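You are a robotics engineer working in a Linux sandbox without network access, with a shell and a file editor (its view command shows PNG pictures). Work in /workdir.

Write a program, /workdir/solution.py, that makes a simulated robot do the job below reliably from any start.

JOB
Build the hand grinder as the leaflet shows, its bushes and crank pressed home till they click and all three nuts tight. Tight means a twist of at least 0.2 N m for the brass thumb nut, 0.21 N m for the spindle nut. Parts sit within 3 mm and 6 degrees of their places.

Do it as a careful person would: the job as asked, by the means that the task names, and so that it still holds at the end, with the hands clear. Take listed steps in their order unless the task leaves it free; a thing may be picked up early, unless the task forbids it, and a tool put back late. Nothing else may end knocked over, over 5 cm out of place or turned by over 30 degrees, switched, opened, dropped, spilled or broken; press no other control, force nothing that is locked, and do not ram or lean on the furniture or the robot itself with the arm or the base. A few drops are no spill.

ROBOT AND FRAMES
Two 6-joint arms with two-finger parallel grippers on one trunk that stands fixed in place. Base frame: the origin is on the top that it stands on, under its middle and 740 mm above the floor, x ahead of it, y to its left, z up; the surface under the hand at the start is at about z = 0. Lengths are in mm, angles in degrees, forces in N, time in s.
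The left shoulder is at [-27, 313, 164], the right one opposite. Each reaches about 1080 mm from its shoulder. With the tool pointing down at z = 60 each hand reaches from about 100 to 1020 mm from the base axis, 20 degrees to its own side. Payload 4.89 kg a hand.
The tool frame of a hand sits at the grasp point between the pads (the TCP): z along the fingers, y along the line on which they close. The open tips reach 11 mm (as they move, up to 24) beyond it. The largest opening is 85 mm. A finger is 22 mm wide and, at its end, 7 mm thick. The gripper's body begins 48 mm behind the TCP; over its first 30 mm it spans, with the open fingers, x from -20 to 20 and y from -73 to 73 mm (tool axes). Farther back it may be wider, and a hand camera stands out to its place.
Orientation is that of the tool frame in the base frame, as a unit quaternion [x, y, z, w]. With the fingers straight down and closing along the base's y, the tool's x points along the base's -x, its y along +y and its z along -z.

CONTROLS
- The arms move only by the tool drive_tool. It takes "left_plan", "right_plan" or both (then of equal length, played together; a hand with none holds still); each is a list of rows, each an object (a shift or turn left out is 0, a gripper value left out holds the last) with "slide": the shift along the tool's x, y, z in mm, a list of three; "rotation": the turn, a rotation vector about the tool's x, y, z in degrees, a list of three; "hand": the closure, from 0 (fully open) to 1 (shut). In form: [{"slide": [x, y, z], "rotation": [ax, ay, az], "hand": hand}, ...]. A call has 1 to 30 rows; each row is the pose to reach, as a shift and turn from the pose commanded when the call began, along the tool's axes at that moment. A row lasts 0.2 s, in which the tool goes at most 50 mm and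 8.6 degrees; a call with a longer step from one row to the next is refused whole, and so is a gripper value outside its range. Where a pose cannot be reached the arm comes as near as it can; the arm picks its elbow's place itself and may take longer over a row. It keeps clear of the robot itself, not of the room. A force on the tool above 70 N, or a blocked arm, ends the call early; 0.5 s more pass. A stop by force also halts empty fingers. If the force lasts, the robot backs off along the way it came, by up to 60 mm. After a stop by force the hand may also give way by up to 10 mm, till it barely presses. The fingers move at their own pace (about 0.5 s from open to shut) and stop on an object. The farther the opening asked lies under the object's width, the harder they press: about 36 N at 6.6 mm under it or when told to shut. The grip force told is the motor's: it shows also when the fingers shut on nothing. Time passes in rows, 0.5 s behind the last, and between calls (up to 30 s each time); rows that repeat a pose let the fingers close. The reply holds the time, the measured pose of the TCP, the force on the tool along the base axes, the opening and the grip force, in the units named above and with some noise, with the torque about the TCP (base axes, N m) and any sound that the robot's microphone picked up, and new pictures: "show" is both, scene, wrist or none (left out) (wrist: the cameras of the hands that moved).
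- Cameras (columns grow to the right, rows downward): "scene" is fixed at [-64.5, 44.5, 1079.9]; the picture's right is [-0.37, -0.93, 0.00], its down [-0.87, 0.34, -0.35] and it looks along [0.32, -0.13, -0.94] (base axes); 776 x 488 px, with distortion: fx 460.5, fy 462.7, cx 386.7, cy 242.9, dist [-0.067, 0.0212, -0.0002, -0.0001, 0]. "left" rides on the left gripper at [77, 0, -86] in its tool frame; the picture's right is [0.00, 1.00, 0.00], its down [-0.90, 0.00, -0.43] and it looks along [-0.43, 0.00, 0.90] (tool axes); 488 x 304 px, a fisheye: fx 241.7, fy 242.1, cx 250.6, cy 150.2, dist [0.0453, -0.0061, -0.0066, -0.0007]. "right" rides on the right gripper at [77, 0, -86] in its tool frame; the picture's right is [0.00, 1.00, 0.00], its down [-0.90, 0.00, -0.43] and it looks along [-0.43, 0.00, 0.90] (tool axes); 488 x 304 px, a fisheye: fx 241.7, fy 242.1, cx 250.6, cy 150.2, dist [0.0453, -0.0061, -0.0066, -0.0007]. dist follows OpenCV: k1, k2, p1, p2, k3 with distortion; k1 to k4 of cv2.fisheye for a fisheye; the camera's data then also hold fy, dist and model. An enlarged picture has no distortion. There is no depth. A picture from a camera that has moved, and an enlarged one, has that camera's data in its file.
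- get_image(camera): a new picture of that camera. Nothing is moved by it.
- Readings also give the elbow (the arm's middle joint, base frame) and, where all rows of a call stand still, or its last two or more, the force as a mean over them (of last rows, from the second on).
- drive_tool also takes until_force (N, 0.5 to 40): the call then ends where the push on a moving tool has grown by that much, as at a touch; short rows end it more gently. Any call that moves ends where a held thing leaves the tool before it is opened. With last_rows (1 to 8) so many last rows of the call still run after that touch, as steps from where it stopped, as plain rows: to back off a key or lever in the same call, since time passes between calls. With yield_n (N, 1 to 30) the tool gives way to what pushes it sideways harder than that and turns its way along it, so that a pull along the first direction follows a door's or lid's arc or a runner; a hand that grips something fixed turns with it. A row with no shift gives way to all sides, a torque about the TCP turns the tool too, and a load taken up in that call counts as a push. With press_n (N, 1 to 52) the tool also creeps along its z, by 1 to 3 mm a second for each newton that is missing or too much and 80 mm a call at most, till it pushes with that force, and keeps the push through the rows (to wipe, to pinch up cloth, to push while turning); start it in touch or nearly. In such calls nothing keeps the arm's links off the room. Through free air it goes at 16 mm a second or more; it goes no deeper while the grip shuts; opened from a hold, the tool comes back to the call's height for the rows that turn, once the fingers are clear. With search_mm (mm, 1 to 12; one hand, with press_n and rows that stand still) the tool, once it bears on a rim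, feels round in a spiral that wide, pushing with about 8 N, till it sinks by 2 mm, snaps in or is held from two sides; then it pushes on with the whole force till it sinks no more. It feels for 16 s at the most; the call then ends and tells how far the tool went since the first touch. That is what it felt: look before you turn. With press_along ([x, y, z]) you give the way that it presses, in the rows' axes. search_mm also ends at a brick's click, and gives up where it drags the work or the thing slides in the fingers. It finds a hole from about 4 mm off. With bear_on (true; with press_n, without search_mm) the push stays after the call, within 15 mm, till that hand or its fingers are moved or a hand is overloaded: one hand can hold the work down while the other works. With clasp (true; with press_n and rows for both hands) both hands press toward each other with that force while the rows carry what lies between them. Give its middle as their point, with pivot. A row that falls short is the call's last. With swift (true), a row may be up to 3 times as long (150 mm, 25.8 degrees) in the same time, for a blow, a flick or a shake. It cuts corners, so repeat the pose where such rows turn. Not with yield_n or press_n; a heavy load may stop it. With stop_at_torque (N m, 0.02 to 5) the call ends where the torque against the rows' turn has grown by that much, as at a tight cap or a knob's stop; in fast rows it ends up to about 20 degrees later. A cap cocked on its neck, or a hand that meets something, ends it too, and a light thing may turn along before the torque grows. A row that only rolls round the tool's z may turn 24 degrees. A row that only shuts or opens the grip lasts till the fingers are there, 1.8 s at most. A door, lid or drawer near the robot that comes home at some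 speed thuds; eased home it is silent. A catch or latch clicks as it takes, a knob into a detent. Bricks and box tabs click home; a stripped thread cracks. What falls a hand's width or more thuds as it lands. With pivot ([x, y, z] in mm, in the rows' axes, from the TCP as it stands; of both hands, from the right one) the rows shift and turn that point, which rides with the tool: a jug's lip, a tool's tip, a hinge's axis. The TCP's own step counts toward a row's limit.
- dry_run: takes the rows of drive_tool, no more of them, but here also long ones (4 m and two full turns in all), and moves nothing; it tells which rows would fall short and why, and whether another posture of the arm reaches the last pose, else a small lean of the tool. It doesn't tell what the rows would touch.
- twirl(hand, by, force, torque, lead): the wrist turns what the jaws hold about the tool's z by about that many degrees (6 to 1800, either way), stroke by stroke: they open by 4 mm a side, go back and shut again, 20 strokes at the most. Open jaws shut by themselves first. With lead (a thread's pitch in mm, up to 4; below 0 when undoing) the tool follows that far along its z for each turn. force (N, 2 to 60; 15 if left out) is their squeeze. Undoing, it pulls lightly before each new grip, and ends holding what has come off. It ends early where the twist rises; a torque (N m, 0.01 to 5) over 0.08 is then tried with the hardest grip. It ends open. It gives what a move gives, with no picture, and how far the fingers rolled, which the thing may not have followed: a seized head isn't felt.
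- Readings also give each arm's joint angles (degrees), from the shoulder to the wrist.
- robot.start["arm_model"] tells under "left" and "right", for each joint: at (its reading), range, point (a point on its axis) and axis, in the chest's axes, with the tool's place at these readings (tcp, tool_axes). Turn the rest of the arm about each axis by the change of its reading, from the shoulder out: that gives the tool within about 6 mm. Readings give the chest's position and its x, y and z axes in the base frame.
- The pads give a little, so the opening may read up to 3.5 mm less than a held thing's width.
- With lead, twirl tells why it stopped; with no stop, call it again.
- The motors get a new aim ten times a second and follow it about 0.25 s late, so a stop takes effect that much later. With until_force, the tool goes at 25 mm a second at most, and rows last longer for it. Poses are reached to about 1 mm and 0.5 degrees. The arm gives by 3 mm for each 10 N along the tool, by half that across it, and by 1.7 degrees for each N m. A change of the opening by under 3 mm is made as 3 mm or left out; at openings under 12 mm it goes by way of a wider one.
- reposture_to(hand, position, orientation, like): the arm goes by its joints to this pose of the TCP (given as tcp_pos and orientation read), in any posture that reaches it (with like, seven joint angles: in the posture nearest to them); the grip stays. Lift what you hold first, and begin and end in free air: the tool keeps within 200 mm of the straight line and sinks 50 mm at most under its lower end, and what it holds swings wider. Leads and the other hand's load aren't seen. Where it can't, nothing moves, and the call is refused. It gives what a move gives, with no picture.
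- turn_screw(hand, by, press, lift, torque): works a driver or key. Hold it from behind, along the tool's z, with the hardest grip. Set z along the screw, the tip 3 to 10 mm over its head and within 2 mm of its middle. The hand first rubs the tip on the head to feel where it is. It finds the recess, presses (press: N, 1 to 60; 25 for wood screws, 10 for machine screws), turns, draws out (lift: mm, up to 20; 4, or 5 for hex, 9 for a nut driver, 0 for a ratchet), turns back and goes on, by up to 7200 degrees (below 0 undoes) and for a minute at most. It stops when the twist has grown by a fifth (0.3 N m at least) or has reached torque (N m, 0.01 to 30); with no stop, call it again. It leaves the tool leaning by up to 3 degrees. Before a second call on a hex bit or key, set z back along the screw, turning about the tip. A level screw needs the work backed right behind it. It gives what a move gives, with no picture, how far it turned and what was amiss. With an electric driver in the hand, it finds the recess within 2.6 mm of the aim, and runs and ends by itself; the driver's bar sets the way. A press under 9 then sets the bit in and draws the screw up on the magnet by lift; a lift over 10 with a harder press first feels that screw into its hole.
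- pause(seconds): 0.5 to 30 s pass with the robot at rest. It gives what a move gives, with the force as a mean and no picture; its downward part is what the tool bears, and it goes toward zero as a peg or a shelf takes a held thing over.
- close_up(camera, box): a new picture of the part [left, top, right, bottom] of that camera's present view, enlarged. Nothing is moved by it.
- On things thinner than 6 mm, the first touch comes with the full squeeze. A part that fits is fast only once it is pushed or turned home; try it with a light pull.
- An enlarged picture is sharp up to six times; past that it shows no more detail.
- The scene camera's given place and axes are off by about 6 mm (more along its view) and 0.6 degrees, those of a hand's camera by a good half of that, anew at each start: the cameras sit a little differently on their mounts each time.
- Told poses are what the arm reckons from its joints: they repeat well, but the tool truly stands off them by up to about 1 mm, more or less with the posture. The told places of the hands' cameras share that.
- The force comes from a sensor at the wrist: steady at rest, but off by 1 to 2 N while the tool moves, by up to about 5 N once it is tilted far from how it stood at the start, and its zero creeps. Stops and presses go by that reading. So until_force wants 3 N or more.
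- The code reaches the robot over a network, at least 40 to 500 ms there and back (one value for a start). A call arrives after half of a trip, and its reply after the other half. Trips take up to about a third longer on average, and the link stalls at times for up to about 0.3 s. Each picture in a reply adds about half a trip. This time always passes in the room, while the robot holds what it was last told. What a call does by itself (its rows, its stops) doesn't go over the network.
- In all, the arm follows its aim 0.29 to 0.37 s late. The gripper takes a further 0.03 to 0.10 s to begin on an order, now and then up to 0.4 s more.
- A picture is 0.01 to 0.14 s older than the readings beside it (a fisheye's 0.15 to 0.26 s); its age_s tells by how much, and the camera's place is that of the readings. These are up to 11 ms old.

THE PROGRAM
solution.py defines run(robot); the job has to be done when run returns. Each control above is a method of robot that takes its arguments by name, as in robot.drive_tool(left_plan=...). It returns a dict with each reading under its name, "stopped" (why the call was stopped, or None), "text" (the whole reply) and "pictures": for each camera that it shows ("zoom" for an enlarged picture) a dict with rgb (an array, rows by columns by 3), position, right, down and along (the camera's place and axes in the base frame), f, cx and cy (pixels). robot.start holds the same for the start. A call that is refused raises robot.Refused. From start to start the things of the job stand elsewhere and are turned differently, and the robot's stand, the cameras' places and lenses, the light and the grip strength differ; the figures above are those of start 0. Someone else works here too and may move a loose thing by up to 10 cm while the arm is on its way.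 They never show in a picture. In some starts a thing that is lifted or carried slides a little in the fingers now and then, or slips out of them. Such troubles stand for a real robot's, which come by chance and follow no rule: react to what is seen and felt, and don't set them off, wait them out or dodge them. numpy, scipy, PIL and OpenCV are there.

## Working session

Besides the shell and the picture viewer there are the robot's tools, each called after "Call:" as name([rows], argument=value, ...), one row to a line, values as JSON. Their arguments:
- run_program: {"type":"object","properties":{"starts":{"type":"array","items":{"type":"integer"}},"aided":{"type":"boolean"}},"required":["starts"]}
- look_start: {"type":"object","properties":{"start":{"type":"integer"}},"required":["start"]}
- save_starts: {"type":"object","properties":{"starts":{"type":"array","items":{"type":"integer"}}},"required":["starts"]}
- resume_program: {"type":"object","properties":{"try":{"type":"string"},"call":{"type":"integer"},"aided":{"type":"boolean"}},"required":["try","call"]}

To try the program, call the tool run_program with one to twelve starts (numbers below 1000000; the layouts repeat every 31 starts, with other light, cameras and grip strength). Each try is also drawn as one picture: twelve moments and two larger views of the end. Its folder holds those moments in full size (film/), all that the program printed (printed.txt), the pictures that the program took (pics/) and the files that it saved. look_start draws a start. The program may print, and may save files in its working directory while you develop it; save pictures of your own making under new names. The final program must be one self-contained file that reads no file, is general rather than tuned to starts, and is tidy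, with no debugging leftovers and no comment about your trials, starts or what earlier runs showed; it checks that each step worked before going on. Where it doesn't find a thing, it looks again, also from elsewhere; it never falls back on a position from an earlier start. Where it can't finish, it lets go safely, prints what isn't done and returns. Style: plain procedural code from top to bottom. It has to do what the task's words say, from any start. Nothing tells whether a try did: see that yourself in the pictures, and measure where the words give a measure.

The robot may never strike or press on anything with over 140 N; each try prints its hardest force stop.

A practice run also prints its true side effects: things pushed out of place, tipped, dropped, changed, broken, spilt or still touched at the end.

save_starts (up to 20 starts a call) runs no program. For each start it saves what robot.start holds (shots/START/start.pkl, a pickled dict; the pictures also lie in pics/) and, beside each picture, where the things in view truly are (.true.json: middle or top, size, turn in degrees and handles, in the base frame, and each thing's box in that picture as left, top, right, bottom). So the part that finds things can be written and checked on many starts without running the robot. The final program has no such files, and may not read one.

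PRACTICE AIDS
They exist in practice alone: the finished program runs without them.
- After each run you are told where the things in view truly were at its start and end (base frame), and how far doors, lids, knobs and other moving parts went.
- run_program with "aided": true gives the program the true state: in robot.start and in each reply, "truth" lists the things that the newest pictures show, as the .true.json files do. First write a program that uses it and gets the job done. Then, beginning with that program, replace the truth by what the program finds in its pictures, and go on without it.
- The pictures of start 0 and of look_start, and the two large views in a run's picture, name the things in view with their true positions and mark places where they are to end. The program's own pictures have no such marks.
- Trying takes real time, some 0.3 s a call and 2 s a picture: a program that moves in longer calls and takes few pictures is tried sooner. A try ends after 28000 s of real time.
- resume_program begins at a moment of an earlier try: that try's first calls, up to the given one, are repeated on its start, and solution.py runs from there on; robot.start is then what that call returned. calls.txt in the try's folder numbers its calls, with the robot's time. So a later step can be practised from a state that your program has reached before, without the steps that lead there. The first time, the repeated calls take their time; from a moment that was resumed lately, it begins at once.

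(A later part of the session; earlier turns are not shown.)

```bash
cd /workdir; cat src/10_shapes.py src/20_arm.py src/30_fit.py
```

```text
"""Builds the hand grinder of the leaflet with two arms and their hand cameras.

Lengths are in mm, angles in degrees, poses are 4 x 4 matrices in the base frame.
"""
import re
from functools import lru_cache
from itertools import islice, product

import cv2
import numpy as np
from scipy.ndimage import maximum_filter1d
from scipy.optimize import least_squares
from scipy.signal import find_peaks
from scipy.spatial.distance import cdist
from scipy.spatial.transform import Rotation

# ------------------------------------------------------------------ poses

UP = np.array([0.0, 0.0, 1.0])
BALL = np.array([step / np.linalg.norm(step) for step in np.array(list(product((-1, 0, 1), repeat=3))) if step.any()])


def frame(position=(0, 0, 0), turn=(0, 0, 0)):
    """The pose with this position and rotation vector."""
    pose = np.eye(4)
    pose[:3, :3] = Rotation.from_rotvec(np.array(turn, float), degrees=True).as_matrix()
    pose[:3, 3] = position
    return pose


def apply(pose, points):
    return np.asarray(points) @ pose[:3, :3].T + pose[:3, 3]


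def inverse(pose):
    back = np.eye(4)
    back[:3, :3] = pose[:3, :3].T
    back[:3, 3] = -pose[:3, 3] @ pose[:3, :3]
    return back


def turn_of(pose):
    return Rotation.from_matrix(pose[:3, :3]).as_rotvec(degrees=True)


def size(vector):
    return float(np.linalg.norm(vector))


def wrap(angle, period=360.0):
    return (angle + period / 2) % period - period / 2


def heading(vector):
    return float(np.degrees(np.arctan2(vector[1], vector[0])))


def raised(pose, height):
    return frame((0, 0, height)) @ pose


# ------------------------------------------------------------------ shapes
# A shape is a list of upright prisms; those of colour "bore" are holes.


def bar(half_x, half_y, low, high, colour, x=0.0, y=0.0, corner=0.0, teeth=0, phase=0.0):
    return {"at": np.array([x, y]), "half": np.array([half_x, half_y]), "corner": corner,
            "low": low, "high": high, "colour": colour, "teeth": teeth, "phase": phase}


def rod(radius, low, high, colour, x=0.0, y=0.0):
    return bar(radius, radius, low, high, colour, x, y, radius)


def wheel(teeth, low, high, colour, phase=0.0):
    """A gear wheel of module 2, whose pitch radius equals its number of teeth."""
    return bar(teeth, teeth, low, high, colour, 0.0, 0.0, teeth, teeth, phase)


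SHAPES = {
    "bed": [bar(109.8, 50.8, 0, 14, "green", y=-9, corner=12), bar(35.3, 9.1, 13.9, 14, "pale", -40, -47),
            bar(11, 8.5, 14, 61.5, "green", 46, -44), bar(7.4, 5, 14, 60.7, "bore", 46, -44)]
    + [rod(13.9, 14, 29, "green", x) for x in (-46, 0, 46)]
    + [rod(8.1, 14, 28.5, "bore", x) for x in (-46, 0, 46)]
    + [rod(4, 14, 95.5, "grey", x) for x in (-92, 92)],
    "bush": [rod(7.6, 0, 14.4, "orange"), rod(11.3, 14.4, 22, "orange"), rod(5.25, 0, 21.3, "bore")],
    "pinion": [rod(4.9, 0, 17, "grey"), wheel(14, 17, 29.5, "grey"), rod(9.9, 29.5, 49.6, "grey"),
               rod(7, 49.6, 62, "grey"), rod(3.9, 62, 110, "grey"), rod(3.2, 110, 111, "grey")],
    "double gear": [rod(4.9, 0, 17, "grey"), wheel(32, 17, 28, "grey"), wheel(14, 28, 42, "grey"),
                    rod(9.9, 42, 49.6, "grey"), rod(7, 49.6, 66.5, "grey"), rod(5.4, 66.5, 68, "grey")],
    "drive gear": [rod(4.9, 0, 17, "grey"), rod(9.9, 17, 31, "grey"), wheel(32, 31, 41, "yellow"),
                   rod(9.9, 41, 49.6, "grey"), rod(7, 49.6, 77, "grey"), rod(5, 77, 91, "grey"),
                   rod(3.8, 91, 92, "grey")],
    "pillar": [rod(8.95, 0, 56, "dark"), rod(4.4, 0, 55.2, "bore")],
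    "bridge": [bar(107, 16, 0, 9.8, "green")] + [rod(7.5, 0, 9.8, "bore", x) for x in (-46, 0, 46)]
    + [rod(4.6, 0, 9.8, "bore", x) for x in (-92, 92)],
    "flange": [rod(16.95, 0.5, 7.1, "pale"), rod(16, 0, 8, "pale"), rod(4.4, 0, 7.4, "bore")],
    "thumb nut": [rod(7.9, 0, 3, "yellow"), rod(13.2, 3, 14, "yellow"), rod(4.4, 0.6, 13.3, "bore")],
    "stone": [rod(28, 0.5, 15.6, "pink"), rod(19, 0, 16.1, "pale"), rod(4.4, 0, 15.3, "bore")],
    "tool rest": [bar(6.9, 4.4, 0, 75.2, "dark"), bar(19.8, 11.8, 75.2, 83.8, "dark")],
    "crank": [rod(11, 0, 20.8, "red"), bar(18, 6.8, 14.7, 20.5, "red", 27.7), rod(7, 20.5, 56, "wood", 40),
              rod(9, 32, 50, "wood", 40)],
    "spindle nut": [rod(9, 0, 3.2, "dark"), rod(15.2, 3.2, 15, "dark"), rod(4.4, 0.6, 14.3, "bore")],
}
TOOTH = np.array([(-2.3, 1.85), (-1.2, 1.58), (-0.1, 1.35), (0.8, 0.9)])  # radial place, half width
TOOTH_TIP, TOOTH_ROOT = 1.7, -2.9


def solids(shape):
    return [prism for prism in shape if prism["colour"] != "bore"]


def flat_distance(prism, xy):
    """Signed distance of points from a prism's cross-section."""
    q = np.abs(xy - prism["at"]) - prism["half"] + prism["corner"]
    outside = np.hypot(np.maximum(q[..., 0], 0), np.maximum(q[..., 1], 0))
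    return outside + np.minimum(np.maximum(q[..., 0], q[..., 1]), 0) - prism["corner"]


def distance(shape, points):
    """Signed distance of points (in the shape's frame) from the shape."""
    nearest = np.full(len(points), np.inf)
    for prism in solids(shape):
        across = flat_distance(prism, points[:, :2]) - (TOOTH_TIP if prism["teeth"] else 0)
        along = np.maximum(prism["low"] - points[:, 2], points[:, 2] - prism["high"])
        outside = np.hypot(np.maximum(across, 0), np.maximum(along, 0))
        nearest = np.minimum(nearest, outside + np.minimum(np.maximum(across, along), 0))
    return nearest


def outline(prism, step):
    """Points round a prism's cross-section, about a step apart, and their tangents."""
    points, tangents = [np.zeros((0, 2))], [np.zeros((0, 2))]
    core = prism["half"] - prism["corner"]
    if prism["corner"]:
        count = 4 * int(np.clip(prism["corner"] * 1.57 / step, 3, 20))
        angle = (np.arange(count) + 0.5) * 2 * np.pi / count
        out = np.c_[np.cos(angle), np.sin(angle)]
        points.append(np.sign(out) * core + prism["corner"] * out)
        tangents.append(np.c_[-out[:, 1], out[:, 0]])
    for k in (0, 1):
        if core[k] > 0:
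            count = int(np.clip(2 * core[k] / step, 2, 40))
            for side in (-1, 1):
                line = np.full((count, 2), side * prism["half"][1 - k], float)
                line[:, k] = ((np.arange(count) + 0.5) / count * 2 - 1) * core[k]
                points.append(line)
                tangents.append(np.tile(np.eye(2)[k], (count, 1)))
    return np.vstack(points) + prism["at"], np.vstack(tangents)


def tooth_outline(prism):
    """Points on the flanks, tips and roots of a wheel's teeth, and their tangents."""
    teeth = prism["teeth"]
    flank = teeth + TOOTH[:, 0] + 1j * TOOTH[:, 1]
    slope = np.gradient(flank) / np.abs(np.gradient(flank))
    gap = np.exp(1j * np.pi / teeth)
    points = np.r_[flank[:3], flank[:3].conj(), teeth + TOOTH_TIP, (teeth + TOOTH_ROOT) * gap]
    tangents = np.r_[slope[:3], slope[:3].conj(), 1j, 1j * gap]
    turns = np.exp(1j * (np.radians(prism["phase"]) + np.arange(teeth) * 2 * np.pi / teeth))[:, None]
    points, tangents = (turns * points).ravel(), (turns * tangents).ravel()
    return np.c_[points.real, points.imag] + prism["at"], np.c_[tangents.real, tangents.imag]


def at_height(xy, z):
    return np.c_[xy, np.full(len(xy), float(z))]


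def skin(shape, step):
    """Points all over a shape's surface."""
    points = []
    for prism in solids(shape):
        ring = outline(prism, step)[0]
        for z in np.linspace(prism["low"], prism["high"], 2 + int((prism["high"] - prism["low"]) / step)):
            points.append(at_height(ring, z))
        for share in np.arange(0.1, 0.9, step / prism["half"].min()):
            inner = prism["at"] + (ring[::2] - prism["at"]) * share
            points += [at_height(inner, prism["low"]), at_height(inner, prism["high"])]
    return np.vstack(points)


def hidden(shape, points, eye):
    """Which points (in the shape's frame) the shape hides from the eye."""
    rays = eye - points
    rays[np.abs(rays) < 1e-9] = 1e-9
    covered = np.zeros(len(points), bool)
    for prism in solids(shape):
        a = (np.r_[prism["at"] - prism["half"], prism["low"] + 0.1] - points) / rays
        b = (np.r_[prism["at"] + prism["half"], prism["high"] - 0.1] - points) / rays
        enter = np.maximum(np.minimum(a, b).max(1), 0)
        leave = np.minimum(np.maximum(a, b).min(1), 1)
        near = np.flatnonzero((leave > enter) & ~covered)
        if len(near):
            steps = enter[near, None] + (leave - enter)[near, None] * np.linspace(0, 1, 7)
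            inside = flat_distance(prism, points[near, None, :2] + steps[..., None] * rays[near, None, :2])
            covered[near] = inside.min(1) < -0.2
    return covered


# ------------------------------------------------------------------ the hand and the arm

CAMERA_MOUNT = np.array([[0, -0.9026, -0.4305, 77], [1, 0, 0, 0], [0, -0.4305, 0.9026, -86], [0, 0, 0, 1.0]])
WRIST_SHAPE = [rod(38.5, -200, -98, "grey"), bar(13, 18, -124, -82, "grey", -43),
               bar(19, 15, -118, -83, "grey", 81), bar(15, 8, -128, -104, "grey", 52)]


def tip_reach(gap):
    """How far the finger tips stand beyond the tool point at this opening."""
    return np.sqrt(57.5 ** 2 - (gap / 2 - 5.7) ** 2) - 33.0


def hand_shape(gap):
    """The palm, fingers and links of a hand, in the tool frame."""
    tip, inner = tip_reach(gap), gap / 2
    shape = [bar(19, 20, -62, -48, "grey"), bar(19, 42, -100, -62, "grey")]
    for side in (-1, 1):
        shape += [bar(11, 3.5, tip - 37.5, tip, "grey", y=side * (inner + 3.5)),
                  bar(8, 3, tip - 40, tip - 6, "grey", y=side * (inner + 9.5)),
                  bar(14, 9.5, tip - 44, tip - 37.5, "grey", y=side * (inner + 10.5))]
        for k in range(5):
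            inside = inner + 1 + (6 - inner) * k / 4.5
            outside = inner + 33 + (38 - inner) * min(k / 3.5, 1) * (inner < 38)
            low, high = np.array([k + 1, k]) / 5 * (-50 - tip) + tip - 44
            shape.append(bar(15.5 if k == 0 else 19.5, (outside - inside) / 2, low, high, "grey",
                             y=side * (outside + inside) / 2))
    return shape


SIDE = {"left": 1, "right": -1}
OTHER = {"left": "right", "right": "left"}
SHOULDER, UPPER_ARM, FOREARM, WRIST_ASIDE, WRIST_AHEAD, TOOL_LENGTH = 164.0, 425.0, 392.0, 134.0, 100.0, 242.0
HOUSING, HOUSING_ASIDE = 90.0, 140.0  # a ball round the shoulder's housing, which swings low over the bench
BULKY = np.repeat([0, 58, 0], [31, 7, 6])  # the radii with which the links at the forearm's end keep off things


def foot(hand):
    return np.array([60.0, 420.0 * SIDE[hand], 0.0])


def pointing_down(position, yaw, pitch=0.0):
    """A tool pose whose camera looks toward yaw; a pitch of 25.5 makes it look straight down."""
    return frame(position, (0, 0, yaw)) @ frame(turn=(0, 180 + pitch, 0))


def arm_axes(hand, swing):
    c, s = np.cos(np.radians(swing)), np.sin(np.radians(swing))
    return np.array([c, s, 0.0]), SIDE[hand] * np.array([s, -c, 0.0])


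def posture(hand, tool):
    """The arm's swing, its wrist's reach and height, and the wrist's nod, lean and roll."""
    along = tool[:3, 2]
    wrist = tool[:3, 3] - TOOL_LENGTH * along - foot(hand)
    reach = np.sqrt(max(wrist[0] ** 2 + wrist[1] ** 2 - WRIST_ASIDE ** 2, 1.0))
    swing = wrap(heading(wrist) + SIDE[hand] * heading((reach, WRIST_ASIDE)))
    ahead, aside = arm_axes(hand, swing)
    nod = np.arctan2(-along @ ahead, -along[2])
    back = np.sin(nod) * UP - np.cos(nod) * ahead
    roll = heading((tool[:3, 0] @ back, -SIDE[hand] * np.cross(back, tool[:3, 0]) @ along))
    return np.array([swing, reach, wrist[2], np.degrees(nod), np.degrees(np.arcsin(along @ aside)), roll])


def tool_of(hand, stance):
    """The tool pose of a posture."""
    ahead, aside = arm_axes(hand, stance[0])
    nod, lean, roll = np.radians(stance[3:])
    back = np.sin(nod) * UP - np.cos(nod) * ahead
    along = -np.cos(lean) * (np.sin(nod) * ahead + np.cos(nod) * UP) + np.sin(lean) * aside
    across = np.cos(roll) * back - SIDE[hand] * np.sin(roll) * np.cross(along, back)
    tool = np.eye(4)
    tool[:3, :3] = np.c_[across, np.cross(along, across), along]
    tool[:3, 3] = foot(hand) + stance[1] * ahead + WRIST_ASIDE * aside + stance[2] * UP + TOOL_LENGTH * along
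    return tool


def joints(stance):
    """The angles of shoulder, elbow and first wrist joint in a posture, and the arm's stretch."""
    nod = np.radians(stance[3])
    out, up = stance[1] - WRIST_AHEAD * np.cos(nod), stance[2] - SHOULDER + WRIST_AHEAD * np.sin(nod)
    bend = np.arccos(np.clip((out ** 2 + up ** 2 - UPPER_ARM ** 2 - FOREARM ** 2) / (2 * UPPER_ARM * FOREARM), -1, 1))
    lift = np.arctan2(out, up) - np.arctan2(FOREARM * np.sin(bend), UPPER_ARM + FOREARM * np.cos(bend))
    return np.degrees(lift), np.degrees(bend), np.degrees(lift + bend - nod), np.hypot(out, up)


def links(hand, stance):
    """The arm as a chain of balls: rows of x, y, z, radius."""
    ahead, aside = arm_axes(hand, stance[0])
    lift, bend = np.radians(joints(stance)[:2])
    shoulder = foot(hand) + SHOULDER * UP
    elbow = shoulder + UPPER_ARM * (np.sin(lift) * ahead + np.cos(lift) * UP)
    fore = elbow + FOREARM * (np.sin(lift + bend) * ahead + np.cos(lift + bend) * UP)
    tool = tool_of(hand, stance)
    wrist = tool[:3, 3] - TOOL_LENGTH * tool[:3, 2]
    pieces = [(foot(hand), shoulder, 62, 4), (shoulder, shoulder + 165 * aside, 60, 6),
              (shoulder + 138 * aside, elbow + 138 * aside, 56, 9), (elbow + 165 * aside, elbow, 60, 4),
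              (elbow, fore, 44, 10), (fore - 20 * aside, fore + WRIST_ASIDE * aside, 42, 5),
              (fore + WRIST_ASIDE * aside, wrist, 42, 3), (wrist - 25 * tool[:3, 2], wrist + 60 * tool[:3, 2], 42, 3)]
    return np.vstack([np.c_[np.linspace(a, b, count), np.full(count, radius)] for a, b, radius, count in pieces])


# ------------------------------------------------------------------ fitting shapes to pictures
# A view is an undistorted picture with its camera's pose and the hand that is in it.


def project(view, points):
    local = apply(inverse(view["pose"]), points)
    return local[:, :2] / np.maximum(local[:, 2:], 1.0) * view["f"] + view["centre"]


def on_level(view, pixels, z):
    """Where the rays through these pixels meet the level plane at height z."""
    rays = np.c_[(np.atleast_2d(pixels) - view["centre"]) / view["f"], np.ones(len(np.atleast_2d(pixels)))]
    rays = rays @ view["pose"][:3, :3].T
    eye = view["pose"][:3, 3]
    return eye + rays * ((z - eye[2]) / np.minimum(rays[:, 2], -0.05))[:, None]


def unblocked(points, seen, eye, blockers):
    """Which of the points that count as seen lie behind none of the (shape, pose) blockers."""
    for shape, pose in blockers:
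        back = inverse(pose)
        seen[seen] = ~hidden(shape, apply(back, points[seen]), apply(back, eye))
    return seen


def in_sight(view, points, blockers):
    """Which points lie inside the picture and behind neither the hand nor the blockers."""
    pixels = project(view, points)
    seen = np.all((pixels > 4) & (pixels < np.array(view["smooth"].shape[1::-1]) - 5), axis=1)
    return unblocked(points, seen, view["pose"][:3, 3], list(blockers) + view["blockers"])


def edges(view, shape, pose, others=()):
    """The points of a shape's edges that the view shows, and their tangents, in the shape's frame."""
    eye = apply(inverse(pose), view["pose"][:3, 3])
    step = 3.0 * size(eye) / view["f"]
    points, tangents, probes = [], [], []
    for prism in shape:
        ring, along = tooth_outline(prism) if prism["teeth"] else outline(prism, step)
        facing = prism["high"] if eye[2] > prism["high"] else prism["low"]
        for z in (facing,) if prism["teeth"] or prism["colour"] == "bore" else (prism["low"], prism["high"]):
            points.append(at_height(ring, z))
            tangents.append(at_height(along, 0))
            probes.append(points[-1] + (0, 0, (0.9 if z == prism["high"] else -0.9) * (prism["colour"] == "bore")))
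        if prism["teeth"] or prism["colour"] == "bore":
            continue
        to_eye = eye[:2] - prism["at"]
        if prism["corner"] == 0:
            feet = prism["half"] * np.array([(1, 1), (1, -1), (-1, 1), (-1, -1)])
        elif prism["corner"] == prism["half"].max() < size(to_eye):
            angle = np.arctan2(to_eye[1], to_eye[0]) + np.arccos(prism["corner"] / size(to_eye)) * np.array([-1, 1])
            feet = prism["corner"] * np.c_[np.cos(angle), np.sin(angle)]
        else:
            continue
        count = int(min(40, (prism["high"] - prism["low"]) * size(to_eye) / size(eye) / step))
        for z in prism["low"] + (np.arange(count) + 0.5) / max(count, 1) * (prism["high"] - prism["low"]):
            points.append(at_height(feet + prism["at"], z))
            tangents.append(np.tile([0.0, 0.0, 1.0], (len(feet), 1)))
            probes.append(points[-1])
    seen = in_sight(view, apply(pose, np.vstack(probes)), [(shape, pose)] + list(others))
    return np.vstack(points)[seen], np.vstack(tangents)[seen]


def pixels_and_normals(view, points, tangents):
    pixels = project(view, points)
    along = project(view, points + 0.2 * tangents) - pixels
    along /= np.maximum(np.hypot(along[:, 0], along[:, 1]), 1e-9)[:, None]
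    return pixels, np.c_[-along[:, 1], along[:, 0]]


def sample(image, pixels):
    pixels = pixels.astype(np.float32)
    return cv2.remap(image, pixels[..., 0], pixels[..., 1], cv2.INTER_LINEAR, borderMode=cv2.BORDER_REPLICATE)


def contrast(view, pixels, normals, reach):
    """How sharply the colour changes across each edge point, at offsets of -reach..reach pixels."""
    offsets = np.arange(-reach - 0.5, reach + 1.0)
    profile = sample(view["smooth"], pixels[:, None] + offsets[None, :, None] * normals[:, None])
    return np.linalg.norm(np.diff(profile, axis=1), axis=2) / (profile.mean((1, 2))[:, None] + 30)


def nearest_edges(view, pixels, normals, spread):
    """For each edge point the offset of the likeliest edge in the picture, and the trust in it."""
    reach = int(2.5 * spread) + 2
    slope = contrast(view, pixels, normals, reach)
    before, middle, after = slope[:, :-2], slope[:, 1:-1], slope[:, 2:]
    offset = np.arange(1 - reach, reach) + 0.5 * (after - before) / np.maximum(2 * middle - before - after, 1e-6)
    offset = np.clip(offset, -reach, reach)
    trust = middle ** 2 / (middle ** 2 + view["faint"] ** 2) * np.exp(-0.5 * (offset / spread) ** 2)
    trust[(middle < before) | (middle < after)] = 0
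    best = (np.arange(len(pixels)), trust.argmax(1))
    return offset[best], trust[best]


def support(view, shape, pose, others=()):
    """The share of the shape's visible edges that the picture bears out."""
    points, tangents = edges(view, shape, pose, others)
    if len(points) < 12:
        return 0.0
    pixels, normals = pixels_and_normals(view, apply(pose, points), tangents @ pose[:3, :3].T)
    spread = np.hypot(1.0, 0.3 * view["f"] / size(pose[:3, 3] - view["pose"][:3, 3]))
    return float(nearest_edges(view, pixels, normals, spread)[1].mean())


def slide_to_edges(view, shape, pose, axes, reach, others=()):
    """Tries all shifts of up to reach along two axes and gives the pose whose edges agree best."""
    points, tangents = edges(view, shape, pose, others)
    if len(points) < 12:
        return pose
    keep = slice(None, None, 1 + len(points) // 400)
    points, tangents = apply(pose, points[keep]), tangents[keep] @ pose[:3, :3].T
    pixels, normals = pixels_and_normals(view, points, tangents)
    rates = np.array([((project(view, points + axis) - pixels) * normals).sum(1) for axis in axes])
    span = int(reach * np.hypot(*rates).max()) + 2
    slope = contrast(view, pixels, normals, span)
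    slope = slope ** 2 / (slope ** 2 + 4 * view["faint"] ** 2)
    steps = np.linspace(-reach, reach, 2 * min(span, 40) + 1)
    shifts = np.array([(a, b) for a in steps for b in steps if np.hypot(a, b) <= reach])
    columns = np.clip(np.rint(shifts @ rates).astype(int) + span, 0, 2 * span)
    return frame(shifts[slope[np.arange(len(points)), columns].mean(1).argmax()] @ np.array(axes)) @ pose


def fit(views, shape, pose, give, axes=None, others=(), reach=1.3):
    """Draws a shape onto the edges within reach in the views; give is its freedom along and about the axes."""
    axes = np.eye(3) if axes is None else axes
    middle = np.mean([np.r_[p["at"], (p["low"] + p["high"]) / 2] for p in shape], axis=0)
    widest = np.clip(reach * views[0]["f"] / size(apply(pose, middle) - views[0]["pose"][:3, 3]), 3, 9)
    moved = np.zeros(6)
    for round_, spread in enumerate([*np.geomspace(widest, 1, 3 + int(widest / 2)), 1, 1]):
        if round_ % 3 == 0:
            shown = [(view, *edges(view, shape, pose, others)) for view in views]
        centre = apply(pose, middle)
        normal_matrix = np.diag(1.0 / np.maximum(give, 1e-4) ** 2)
        pull = -normal_matrix @ moved
        for view, points, tangents in shown:
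            if len(points) < 6:
                continue
            points = apply(pose, points)
            pixels, normals = pixels_and_normals(view, points, tangents @ pose[:3, :3].T)
            offset, trust = nearest_edges(view, pixels, normals, spread)
            rate = np.array([((project(view, points + 0.1 * axis) - pixels) * normals).sum(1) * 10
                             for axis in axes.T]).T
            rate = np.c_[rate, np.cross((points - centre) @ axes, rate) * np.pi / 180]
            error = np.hypot(0.8, 0.15 * view["f"] / size(centre - view["pose"][:3, 3]))
            trust *= 25 / (trust.sum() + 40) / error ** 2
            normal_matrix += rate.T @ (rate * trust[:, None])
            pull += rate.T @ (offset * trust)
        change = np.linalg.solve(normal_matrix, pull)
        moved += change
        pose = frame(centre + axes @ change[:3], axes @ change[3:]) @ frame(-centre) @ pose
    return pose
```

```bash
cd /workdir; cat src/40_move.py src/50_measure.py
```

```text
# ------------------------------------------------------------------ keeping clear
# A thing is a dict with a name, a shape and a pose. A load is a thing and its pose in the tool frame.

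ARMS = {}
THINGS = []
MAST = {"name": "mast", "pose": np.eye(4),
        "shape": [rod(46, 0, 60, "grey", -5), bar(100, 28, 60, 120, "grey", -50), bar(70, 34, 120, 900, "grey", -85)]}
FEET = {"name": "feet", "pose": np.eye(4), "shape": [rod(76, 0, 110, "grey", *foot(hand)[:2]) for hand in SIDE]}
AMPLE = 30.0


class Trouble(Exception):
    """A step can't be done."""


class Slipped(Exception):
    """A part has left the fingers."""


@lru_cache(maxsize=None)
def hand_skin(gap):
    return np.vstack([skin(hand_shape(gap)[2:], 5), skin(hand_shape(gap)[:2] + WRIST_SHAPE, 11)])


@lru_cache(maxsize=None)
def part_skin(name):
    return skin(SHAPES[name], 5)


def bulk(thing):
    """The middle and the radius of a ball round a thing."""
    if "ball" not in thing:
        low = np.min([np.r_[p["at"] - p["half"], p["low"]] for p in thing["shape"]], axis=0)
        high = np.max([np.r_[p["at"] + p["half"], p["high"]] for p in thing["shape"]], axis=0)
        thing["ball"] = (low + high) / 2, size(high - low) / 2
    return apply(thing["pose"], thing["ball"][0]), thing["ball"][1]


def room_at(points, radii, things):
    """The least distance between balls and things, up to AMPLE."""
    least, radii = AMPLE, np.broadcast_to(radii, len(points))
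    low, high = points.min(0) - radii.max() - AMPLE, points.max(0) + radii.max() + AMPLE
    for thing in things:
        middle, radius = bulk(thing)
        if size(np.clip(middle, low, high) - middle) < radius:
            near = ((points - middle) ** 2).sum(1) < (radius + radii + least) ** 2
            if near.any():
                local = apply(inverse(thing["pose"]), points[near])
                least = min(least, (distance(thing["shape"], local) - radii[near]).min())
    return least


def named(name):
    return [thing for thing in THINGS if thing["name"] == name]


def standing(*but):
    """The things that no hand holds, without these."""
    left_out = list(but) + [arm["load"][0] for arm in ARMS.values() if arm["load"]]
    return [thing for thing in THINGS if not any(thing is other for other in left_out)]


def hand_points(tool, gap, load=None):
    points = hand_skin(round(gap))
    return apply(tool, np.vstack([points, apply(load[1], part_skin(load[0]["name"]))]) if load else points)


def lowest(tool, gap, load=None):
    return hand_points(tool, gap, load)[:, 2].min()


def arm_balls(hand, tool):
    """An arm with its hand as balls."""
    round_hand = np.c_[apply(tool, [(0, 0, -10), (0, 0, -90), (60, 0, -100), (0, 0, -150)]), [60, 75, 45, 45]]
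    return np.vstack([links(hand, posture(hand, tool)), round_hand])


def swings_freely(hand, swing):
    """Whether the shoulder's housing passes all things as the arm swings there, or at least comes no nearer."""
    angles = np.radians(np.linspace(posture(hand, ARMS[hand]["aim"])[0], swing, 40) - 90 * SIDE[hand])
    middles = foot(hand) + at_height(HOUSING_ASIDE * np.c_[np.cos(angles), np.sin(angles)], SHOULDER)
    least = room_at(middles, HOUSING, standing())
    return least > 0 or least > room_at(middles[:1], HOUSING, standing()) - 1


def arm_room(hand, tool, other=None):
    """How far an arm keeps from its limits, itself, the other arm and the things; below 0 it can't go there."""
    stance = posture(hand, tool)
    lift, bend, tip, stretch = joints(stance)
    spare = min(160 - abs(stance[0]), 90 + lift, 105 - lift, 157.5 - bend, tip + 60, 265 - tip,
                65 - abs(stance[4]), 168 - abs(stance[5]))
    least = min(stance[1] - 110, 2 * (808 - stretch), 3 * spare)
    if least < 0:
        return least
    if not swings_freely(hand, stance[0]):
        return -np.inf
    balls, points = links(hand, stance), apply(tool, hand_skin(60)[::12])
    mine = np.vstack([balls, np.c_[points, np.zeros(len(points))]])
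    others = arm_balls(OTHER[hand], ARMS[OTHER[hand]]["aim"] if other is None else other)
    return min(least, (cdist(points, balls[:23, :3]) - balls[:23, 3]).min() - 12,
               (cdist(mine[:, :3], others[:, :3]) - others[:, 3] - mine[:, 3:]).min() - 20,
               room_at(mine[4:, :3], mine[4:, 3], [MAST, *named("wall")]), (balls[10:, 2] - balls[10:, 3]).min() - 15,
               room_at(balls[4:, :3], np.maximum(balls[:, 3], BULKY)[4:], standing()) - 3)


# ------------------------------------------------------------------ moving
# An arm's "aim" is the pose last commanded and its "tool" the pose last measured.


def take_readings(reply):
    for hand, arm in ARMS.items():
        if hand + "_tcp_pos" in reply:
            turn = Rotation.from_quat(reply[hand + "_orientation"]).as_rotvec(degrees=True)
            arm.update(tool=frame(reply[hand + "_tcp_pos"], turn), gap=reply[hand + "_finger_gap"],
                       grip=reply[hand + "_grip_force"], twist=reply[hand + "_ft_torque"][2])
            if arm["load"]:
                arm["load"][0]["pose"] = arm["tool"] @ arm["load"][1]
    return reply


def rows_to(hand, poses):
    """The rows that lead through these poses; their turns run on past half a circle."""
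    rows, last = [], np.zeros(3)
    for step in inverse(ARMS[hand]["aim"]) @ np.array(poses):
        turn = turn_of(step)
        last = min((turn, turn * (1 - 360 / max(size(turn), 1e-6))), key=lambda either: size(either - last))
        rows.append({"slide": step[:3, 3].tolist(), "rotation": last.tolist()})
    return rows


def drive(robot, hand, rows, **options):
    """Plays rows and keeps track of the aim, which is drawn toward the measured pose."""
    arm = ARMS[hand]
    reply = take_readings(robot.drive_tool(**{hand + "_plan": rows}, **options))
    slide = rows[-1].get("slide", (0, 0, 0))
    aim = arm["aim"] @ frame(slide, rows[-1].get("rotation", (0, 0, 0)))
    shift, turn = arm["tool"][:3, 3] - aim[:3, 3], turn_of(arm["tool"] @ inverse(aim))
    trust = 0.2 if size(slide[:2]) > 10 else 0.0
    arm["aim"] = frame(turn=turn * np.where(np.abs(turn) > 0.6, 1, trust)) @ aim
    arm["aim"][:3, 3] = aim[:3, 3] + shift * np.where(np.abs(shift) > 1.1, 1, trust)
    if arm["load"] and arm["gap"] < 3:
        raise Slipped
    return reply


def apart(a, b):
    """The distance and the angle between two poses."""
    cosine = (np.trace(a[:3, :3].T @ b[:3, :3]) - 1) / 2
    return size(b[:3, 3] - a[:3, 3]), float(np.degrees(np.arccos(np.clip(cosine, -1, 1))))


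def line(start, goal, step=40.0):
    """Poses on the straight way to a goal."""
    far, angle = apart(start, goal)
    count = max(1, int(np.ceil(max(far / step, angle / 7.5))))
    move = inverse(start) @ goal
    return [start @ frame(move[:3, 3] * k / count, turn_of(move) * k / count) for k in range(1, count + 1)]


def sweep(hand, start, goal, step):
    """Poses on the way that changes the arm's posture evenly."""
    first, last = posture(hand, start), posture(hand, goal)
    shares = np.linspace(0, 1, 13)
    poses = [tool_of(hand, first + (last - first) * share) for share in shares]
    rows = np.cumsum([0] + [max(np.divide(apart(a, b), (step, 7.3))) + 1e-6 for a, b in zip(poses, poses[1:])])
    shares = np.interp(np.linspace(0, rows[-1], int(rows[-1]) + 2)[1:], rows, shares)
    return [tool_of(hand, first + (last - first) * share) for share in shares]


def route(hand, start, goal, gap, load=None):
    """A clear way to the goal, or None. A load is kept low, an empty hand above all that the bench may hold."""
    things, step = standing(*named("wall"), *(load or ())[:1]) + [MAST, FEET], 26 if load else 44
    limit = min(arm_room(hand, start), max(arm_room(hand, goal), -10), 0) - 1
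    sagging = load and (load[0], inverse(start) @ raised(start, -8) @ load[1])

    def clear(tool, margin, *loads):
        return (all(room_at(hand_points(tool, gap, held), 0, things) >= margin for held in loads)
                and arm_room(hand, tool) >= limit)

    def lifted(poses):
        lows = np.array([lowest(tool, gap, load) for tool in poses])
        gone = np.cumsum([0] + [size(b[:2, 3] - a[:2, 3]) for a, b in zip(poses, poses[1:])])
        ramp = np.minimum(lows[0] + 0.8 * gone, lows[-1] + 0.8 * (gone[-1] - gone))
        heights = np.full(len(lows), 22.0) if load else np.maximum(lows, np.minimum(ramp, 135))
        heights[[0, -1]] = lows[[0, -1]]
        for k, tool in enumerate(poses):
            while not clear(raised(tool, heights[k] - lows[k]), 8, load, *[sagging] * bool(load)):
                heights[k] += 8 + heights[k] / 12
                if heights[k] > 520:
                    return None
        heights = maximum_filter1d(heights, 3)
        poses = [raised(tool, rise) for tool, rise in zip(poses, heights - lows)]
        for end, above in ((start, poses[0]), (goal, poses[-1])):
            margin = min(room_at(hand_points(end, gap), 0, things), 8) - 1.5
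            if not all(clear(tool, margin, None) for tool in line(end, above, 12)):
                return None
        if min(arm_room(hand, tool) for tool in poses) >= limit:
            return (heights + 30).sum(), [start] + poses + [goal]

    ends, aside, ways = (posture(hand, start), posture(hand, goal)), np.cross(UP, goal[:3, 3] - start[:3, 3]), []
    halfway = tool_of(hand, sum(ends) / 2)
    bent = [[frame(bend * aside / max(size(aside), 200)) @ halfway] for bend in (0, 80, -80, 170, -170)]
    drawn_in = [[tool_of(hand, np.array([end[0], reach, 610, *end[3:5] * bool(load), end[5]])) for end in ends]
                for reach in (420, 280)]
    for stops in bent + drawn_in:
        if ways and (not load or size(aside) < 120 or len(stops) > 1):
            break
        way = lifted([start] + [tool for a, b in zip([start] + stops, stops + [goal]) for tool in sweep(hand, a, b, step)])
        ways += [way] * bool(way)
    poses = min(ways, key=lambda way: way[0])[1] if ways else []
    return [tool for a, b in zip(poses, poses[1:]) if sum(apart(a, b)) > 0.01 for tool in line(a, b, step + 3)] or poses[-1:] or None


def reachable(robot, hand, poses):
    """Asks the robot whether the arm can follow these poses."""
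    poses = poses[::-1][::1 + len(poses) // 30][::-1]
    try:
        return "fall short" not in robot.dry_run(**{hand + "_plan": rows_to(hand, poses)})["text"]
    except robot.Refused:
        return True


def follow(robot, hand, poses, **options):
    """Moves through the poses and comes to rest; gives the reason if the robot stopped short."""
    while poses:
        rows = rows_to(hand, poses[:22])
        poses = poses[22:]
        stopped = drive(robot, hand, rows + rows[-1:] * (not poses), **options)["stopped"]
        if stopped or poses and apart(ARMS[hand]["aim"], poses[0])[0] > 49.5:
            return stopped or "fell short"
    return None


def go_straight(robot, hand, goal, step=40.0, **options):
    return follow(robot, hand, line(ARMS[hand]["aim"], goal, step), **options)


def make_headroom(robot, hand):
    """Shifts a hand a little if its arm has no room to rise from where it is."""
    arm = ARMS[hand]

    def headroom(shift):
        way = line(arm["aim"], frame(shift) @ arm["aim"], 10)
        free = all(room_at(hand_points(tool, arm["gap"], arm["load"]), 0, standing()) > 3 for tool in way)
        return min(arm_room(hand, tool) for tool in (way[-1], raised(way[-1], 40))) if free else -np.inf

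    if arm_room(hand, raised(arm["aim"], 40)) < 0:
        shift = max(40 * BALL[BALL[:, 2] >= 0], key=headroom)
        if headroom(shift) > arm_room(hand, raised(arm["aim"], 40)) + 5:
            go_straight(robot, hand, frame(shift) @ arm["aim"], 15)


def travel(robot, hand, goal):
    """Goes to the goal by a clear way; tells whether the tool got there."""
    arm = ARMS[hand]
    make_headroom(robot, hand)
    poses = route(hand, arm["aim"], goal, arm["gap"], arm["load"])
    if poses is None or not reachable(robot, hand, poses) or follow(robot, hand, poses):
        return False
    if 1.2 < max(apart(arm["tool"], goal)) < 25:
        go_straight(robot, hand, goal)
    return max(apart(arm["tool"], goal)) < 3


def set_gap(robot, hand, gap, rows=2):
    return drive(robot, hand, [{"hand": float(np.clip(1 - gap / 85.4, 0, 1))}] * rows)


def parking(hand, spots):
    """Resting poses for an arm while the other works at these spots, the best first."""
    columns = np.vstack([np.linspace((*spot[:2], 100), (*spot[:2], 450), 5) for spot in spots])
    columns = np.vstack([columns, (columns + foot(OTHER[hand])) / 2 + (0, 0, 350)])
    worker = np.vstack([links(OTHER[hand], posture(OTHER[hand], pointing_down((*spot[:2], 80), 0)))[10:] for spot in spots])
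    tools = [tool_of(hand, np.array([SIDE[hand] * swing, reach, 610, 0, 0, 0]))
             for swing, reach in ((-35, 280), (-10, 280), (15, 280), (45, 360), (80, 420), (115, 420))]
    if lowest(ARMS[hand]["aim"], 85) > 150:
        tools.append(ARMS[hand]["aim"])

    def merit(tool):
        balls = arm_balls(hand, tool)[8:]
        return min((cdist(np.vstack([columns, worker[:, :3]]), balls[:, :3]) - balls[:, 3]).min(), 190) - effort(hand, tool) / 2

    return sorted((tool for tool in tools if arm_room(hand, tool) > 0), key=merit, reverse=True) or [ARMS[hand]["aim"]]


def make_way(robot, hand, spots):
    """Gets the other arm out of the way of this hand's work at these spots."""
    other = OTHER[hand]
    for tool in parking(other, spots):
        if max(apart(tool, ARMS[other]["aim"])) < 5 or travel(robot, other, tool):
            return


# ------------------------------------------------------------------ looking


def body(hand, tool, other):
    """The robot as the balls that may block a hand's view."""
    mast = [(-5, 0, 20, 50)] + [(-60, 0, z, 70) for z in range(80, 700, 70)]
    return np.vstack([links(hand, posture(hand, tool))[:-6], arm_balls(OTHER[hand], other), mast])


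def look(robot, hand, spot=None, radius=0.0):
    """An enlarged picture of a ball round a spot, or of all before the fingers."""
    arm = ARMS[hand]
    lens, pose = arm["lens"], arm["tool"] @ arm["mount"]
    middle, half = np.array([lens["cx"], 152.0]), 152.0
    if spot is not None:
        ray = apply(inverse(pose), spot)
        off_axis = np.arctan2(size(ray[:2]), ray[2])
        middle = (lens["cx"], lens["cy"]) + lens["f"] * off_axis * ray[:2] / max(size(ray[:2]), 1e-6)
        half = np.clip(lens["f"] * np.arctan2(radius, size(ray)), 41, 152)
    middle = np.clip(middle, half, np.array(lens["rgb"].shape[1::-1]) - half)
    box = [int(round(edge)) for edge in (*(middle - half), *(middle + half))]
    picture = robot.close_up(camera=hand, box=box)["pictures"]["zoom"]
    return {"rgb": picture["rgb"], "smooth": cv2.GaussianBlur(picture["rgb"].astype(np.float32), (0, 0), 0.8),
            "pose": pose, "f": picture["f"], "centre": np.array([picture["cx"], picture["cy"]]), "faint": 0.035,
            "hand": hand, "tool": arm["tool"], "blockers": [(hand_shape(arm["gap"]), arm["tool"])],
            "balls": body(hand, arm["tool"], ARMS[OTHER[hand]]["tool"]), "slack": arm["slack"]}


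def viewpoint(spot, far, yaw, slant, above=0.0):
    """The tool pose whose camera sees a spot from so far, slanted from the vertical, so many degrees above its axis."""
    tool = pointing_down((0, 0, 0), yaw, 25.5 + above - slant)
    camera = tool @ CAMERA_MOUNT
    ray = camera[:3, :3] @ (0, -np.sin(np.radians(above)), np.cos(np.radians(above)))
    return frame(np.asarray(spot) - far * ray - camera[:3, 3]) @ tool


def effort(hand, tool):
    """About how many rows it takes the arm to get to a pose."""
    change = posture(hand, tool) - posture(hand, ARMS[hand]["aim"])
    return size(change / (5, 45, 45, 8, 8, 8))


def go_to_one(robot, hand, tools):
    """Goes to the first of these poses that has room and can be reached."""
    arm = ARMS[hand]
    clear = (tool for tool in tools if arm_room(hand, tool) > 8 and lowest(tool, arm["gap"], arm["load"]) > 15
             and room_at(hand_points(tool, arm["gap"], arm["load"]), 0, standing()) > 12)
    return any(travel(robot, hand, tool) for tool in islice(clear, 6))


def wake(robot):
    """Starts afresh from what the robot tells at the start."""
    THINGS.clear()
    for hand in SIDE:
        ARMS[hand] = {"mount": CAMERA_MOUNT, "lens": robot.start["pictures"][hand], "load": None, "slack": 4.0,
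                      "woods": []}
    take_readings(robot.start)
    for arm in ARMS.values():
        arm["aim"] = arm["tool"]

# ------------------------------------------------------------------ measuring


def new_thing(name, pose, shape=None):
    return {"name": name, "pose": pose, "shape": [dict(prism) for prism in shape or SHAPES[name]]}


def neighbours(thing):
    """The shapes and poses of the things that may hide this one."""
    middle, radius = bulk(thing)
    return [(other["shape"], other["pose"]) for other in THINGS if other is not thing and other["name"] in SHAPES
            and size(bulk(other)[0] - middle) < radius + bulk(other)[1] + 40]


def read_teeth(views, thing, others):
    """Turns each wheel of a thing so that its teeth lie on those in the views."""
    for prism in thing["shape"]:
        if not prism["teeth"]:
            continue
        turns = np.linspace(0, 360 / prism["teeth"], 36, endpoint=False)
        scores = np.zeros(len(turns))
        ring, along = (at_height(xy, z) for xy, z in zip(tooth_outline(prism), (prism["high"], 0)))
        for view in views:
            seen = in_sight(view, apply(thing["pose"], ring), [(thing["shape"], thing["pose"])] + others)
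            for k, turn in enumerate(turns if seen.sum() > 20 else ()):
                pose = thing["pose"] @ frame((*prism["at"], 0), (0, 0, turn)) @ frame((*-prism["at"], 0))
                pixels, normals = pixels_and_normals(view, apply(pose, ring[seen]), along[seen] @ pose[:3, :3].T)
                slope = contrast(view, pixels, normals, 1).mean(1)
                scores[k] += (slope / (slope + 2 * view["faint"])).sum()
        prism["phase"] += turns[(2 * scores + np.roll(scores, 1) + np.roll(scores, -1)).argmax()]


def measure(views, thing, reach, give):
    """Puts a thing where the views show it, at most reach away; gives how well they bear it out."""
    others, shape = neighbours(thing), thing["shape"]
    if reach:
        thing["pose"] = slide_to_edges(views[0], shape, thing["pose"], np.eye(3)[:2], reach, others)
    for _ in range(2 if any(prism["teeth"] for prism in shape) else 1):
        read_teeth(views, thing, others)
        thing["pose"] = fit(views, shape, thing["pose"], np.array(give), others=others)
    agreed = []
    for view in views:
        shift = (fit([view], shape, thing["pose"], np.array([0.7, 0.7, 0.7, 0, 0, 0]), others=others) - thing["pose"])[:3, 3]
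        shift *= min(1, 0.7 * view["slack"] / max(size(shift), 0.1))
        agreed.append(support(view, shape, frame(shift) @ thing["pose"], others))
    return min(agreed)


def calibrate(robot, hand, thing):
    """Finds how the camera sits on a hand, from views of one thing from all round."""
    arm, views = ARMS[hand], []
    middle, radius = bulk(thing)
    middle = middle * (1, 1, 0.4)
    swing = posture(hand, pointing_down(middle, 0))[0]
    turns = (-135, -80, -25, 30, 85, 140)
    if posture(hand, arm["tool"])[5] * SIDE[hand] > 0:
        turns = turns[::-1]
    for turn, above in zip(turns, (22, 4, 22, 4, 22, 4)):
        tools = [viewpoint(middle, far, swing + turn + more, 25.5 + above - pitch, above)
                 for pitch in (0, 15, -15, 30) for far in (140 + radius, 220 + radius) for more in (0, -20, 20)]
        if go_to_one(robot, hand, tools):
            views.append(look(robot, hand, middle, radius))
    matches, others, shape = [], neighbours(thing), thing["shape"]
    for view in views:
        pose = slide_to_edges(view, shape, thing["pose"], np.eye(3)[:2], 14, others)
        pose = fit([view], shape, pose, np.array([5, 5, 5, 1, 1, 3]), others=others, reach=3)
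        if support(view, shape, pose, others) > 0.3:
            points, tangents = edges(view, shape, pose, others)
            pixels, normals = pixels_and_normals(view, apply(pose, points), tangents @ pose[:3, :3].T)
            offset, trust = nearest_edges(view, pixels, normals, 1.0)
            matches.append((view, points, pixels + offset[:, None] * normals, normals * np.sqrt(trust)[:, None]))
    if len(matches) < 3:
        return False

    def misfit(x):
        pose, mount = frame((*x[6:8], 0)) @ thing["pose"] @ frame(turn=(0, 0, x[8])), CAMERA_MOUNT @ frame(x[:3], x[3:6])
        errors = [((project({**view, "pose": view["tool"] @ mount}, apply(pose, points)) - pixels) * normals).sum(1)
                  for view, points, pixels, normals in matches]
        return np.concatenate(errors + [x / (1.5, 1.5, 2.5, 0.2, 0.2, 0.2, 9, 9, 9)])

    best = least_squares(misfit, np.zeros(9), loss="soft_l1")
    if np.median(np.abs(best.fun)) > 1.0:
        return False
    arm.update(mount=CAMERA_MOUNT @ frame(best.x[:3], best.x[3:6]), slack=1.5)
    thing["pose"] = frame((*best.x[6:8], 0)) @ thing["pose"] @ frame(turn=(0, 0, best.x[8]))
    return True
```

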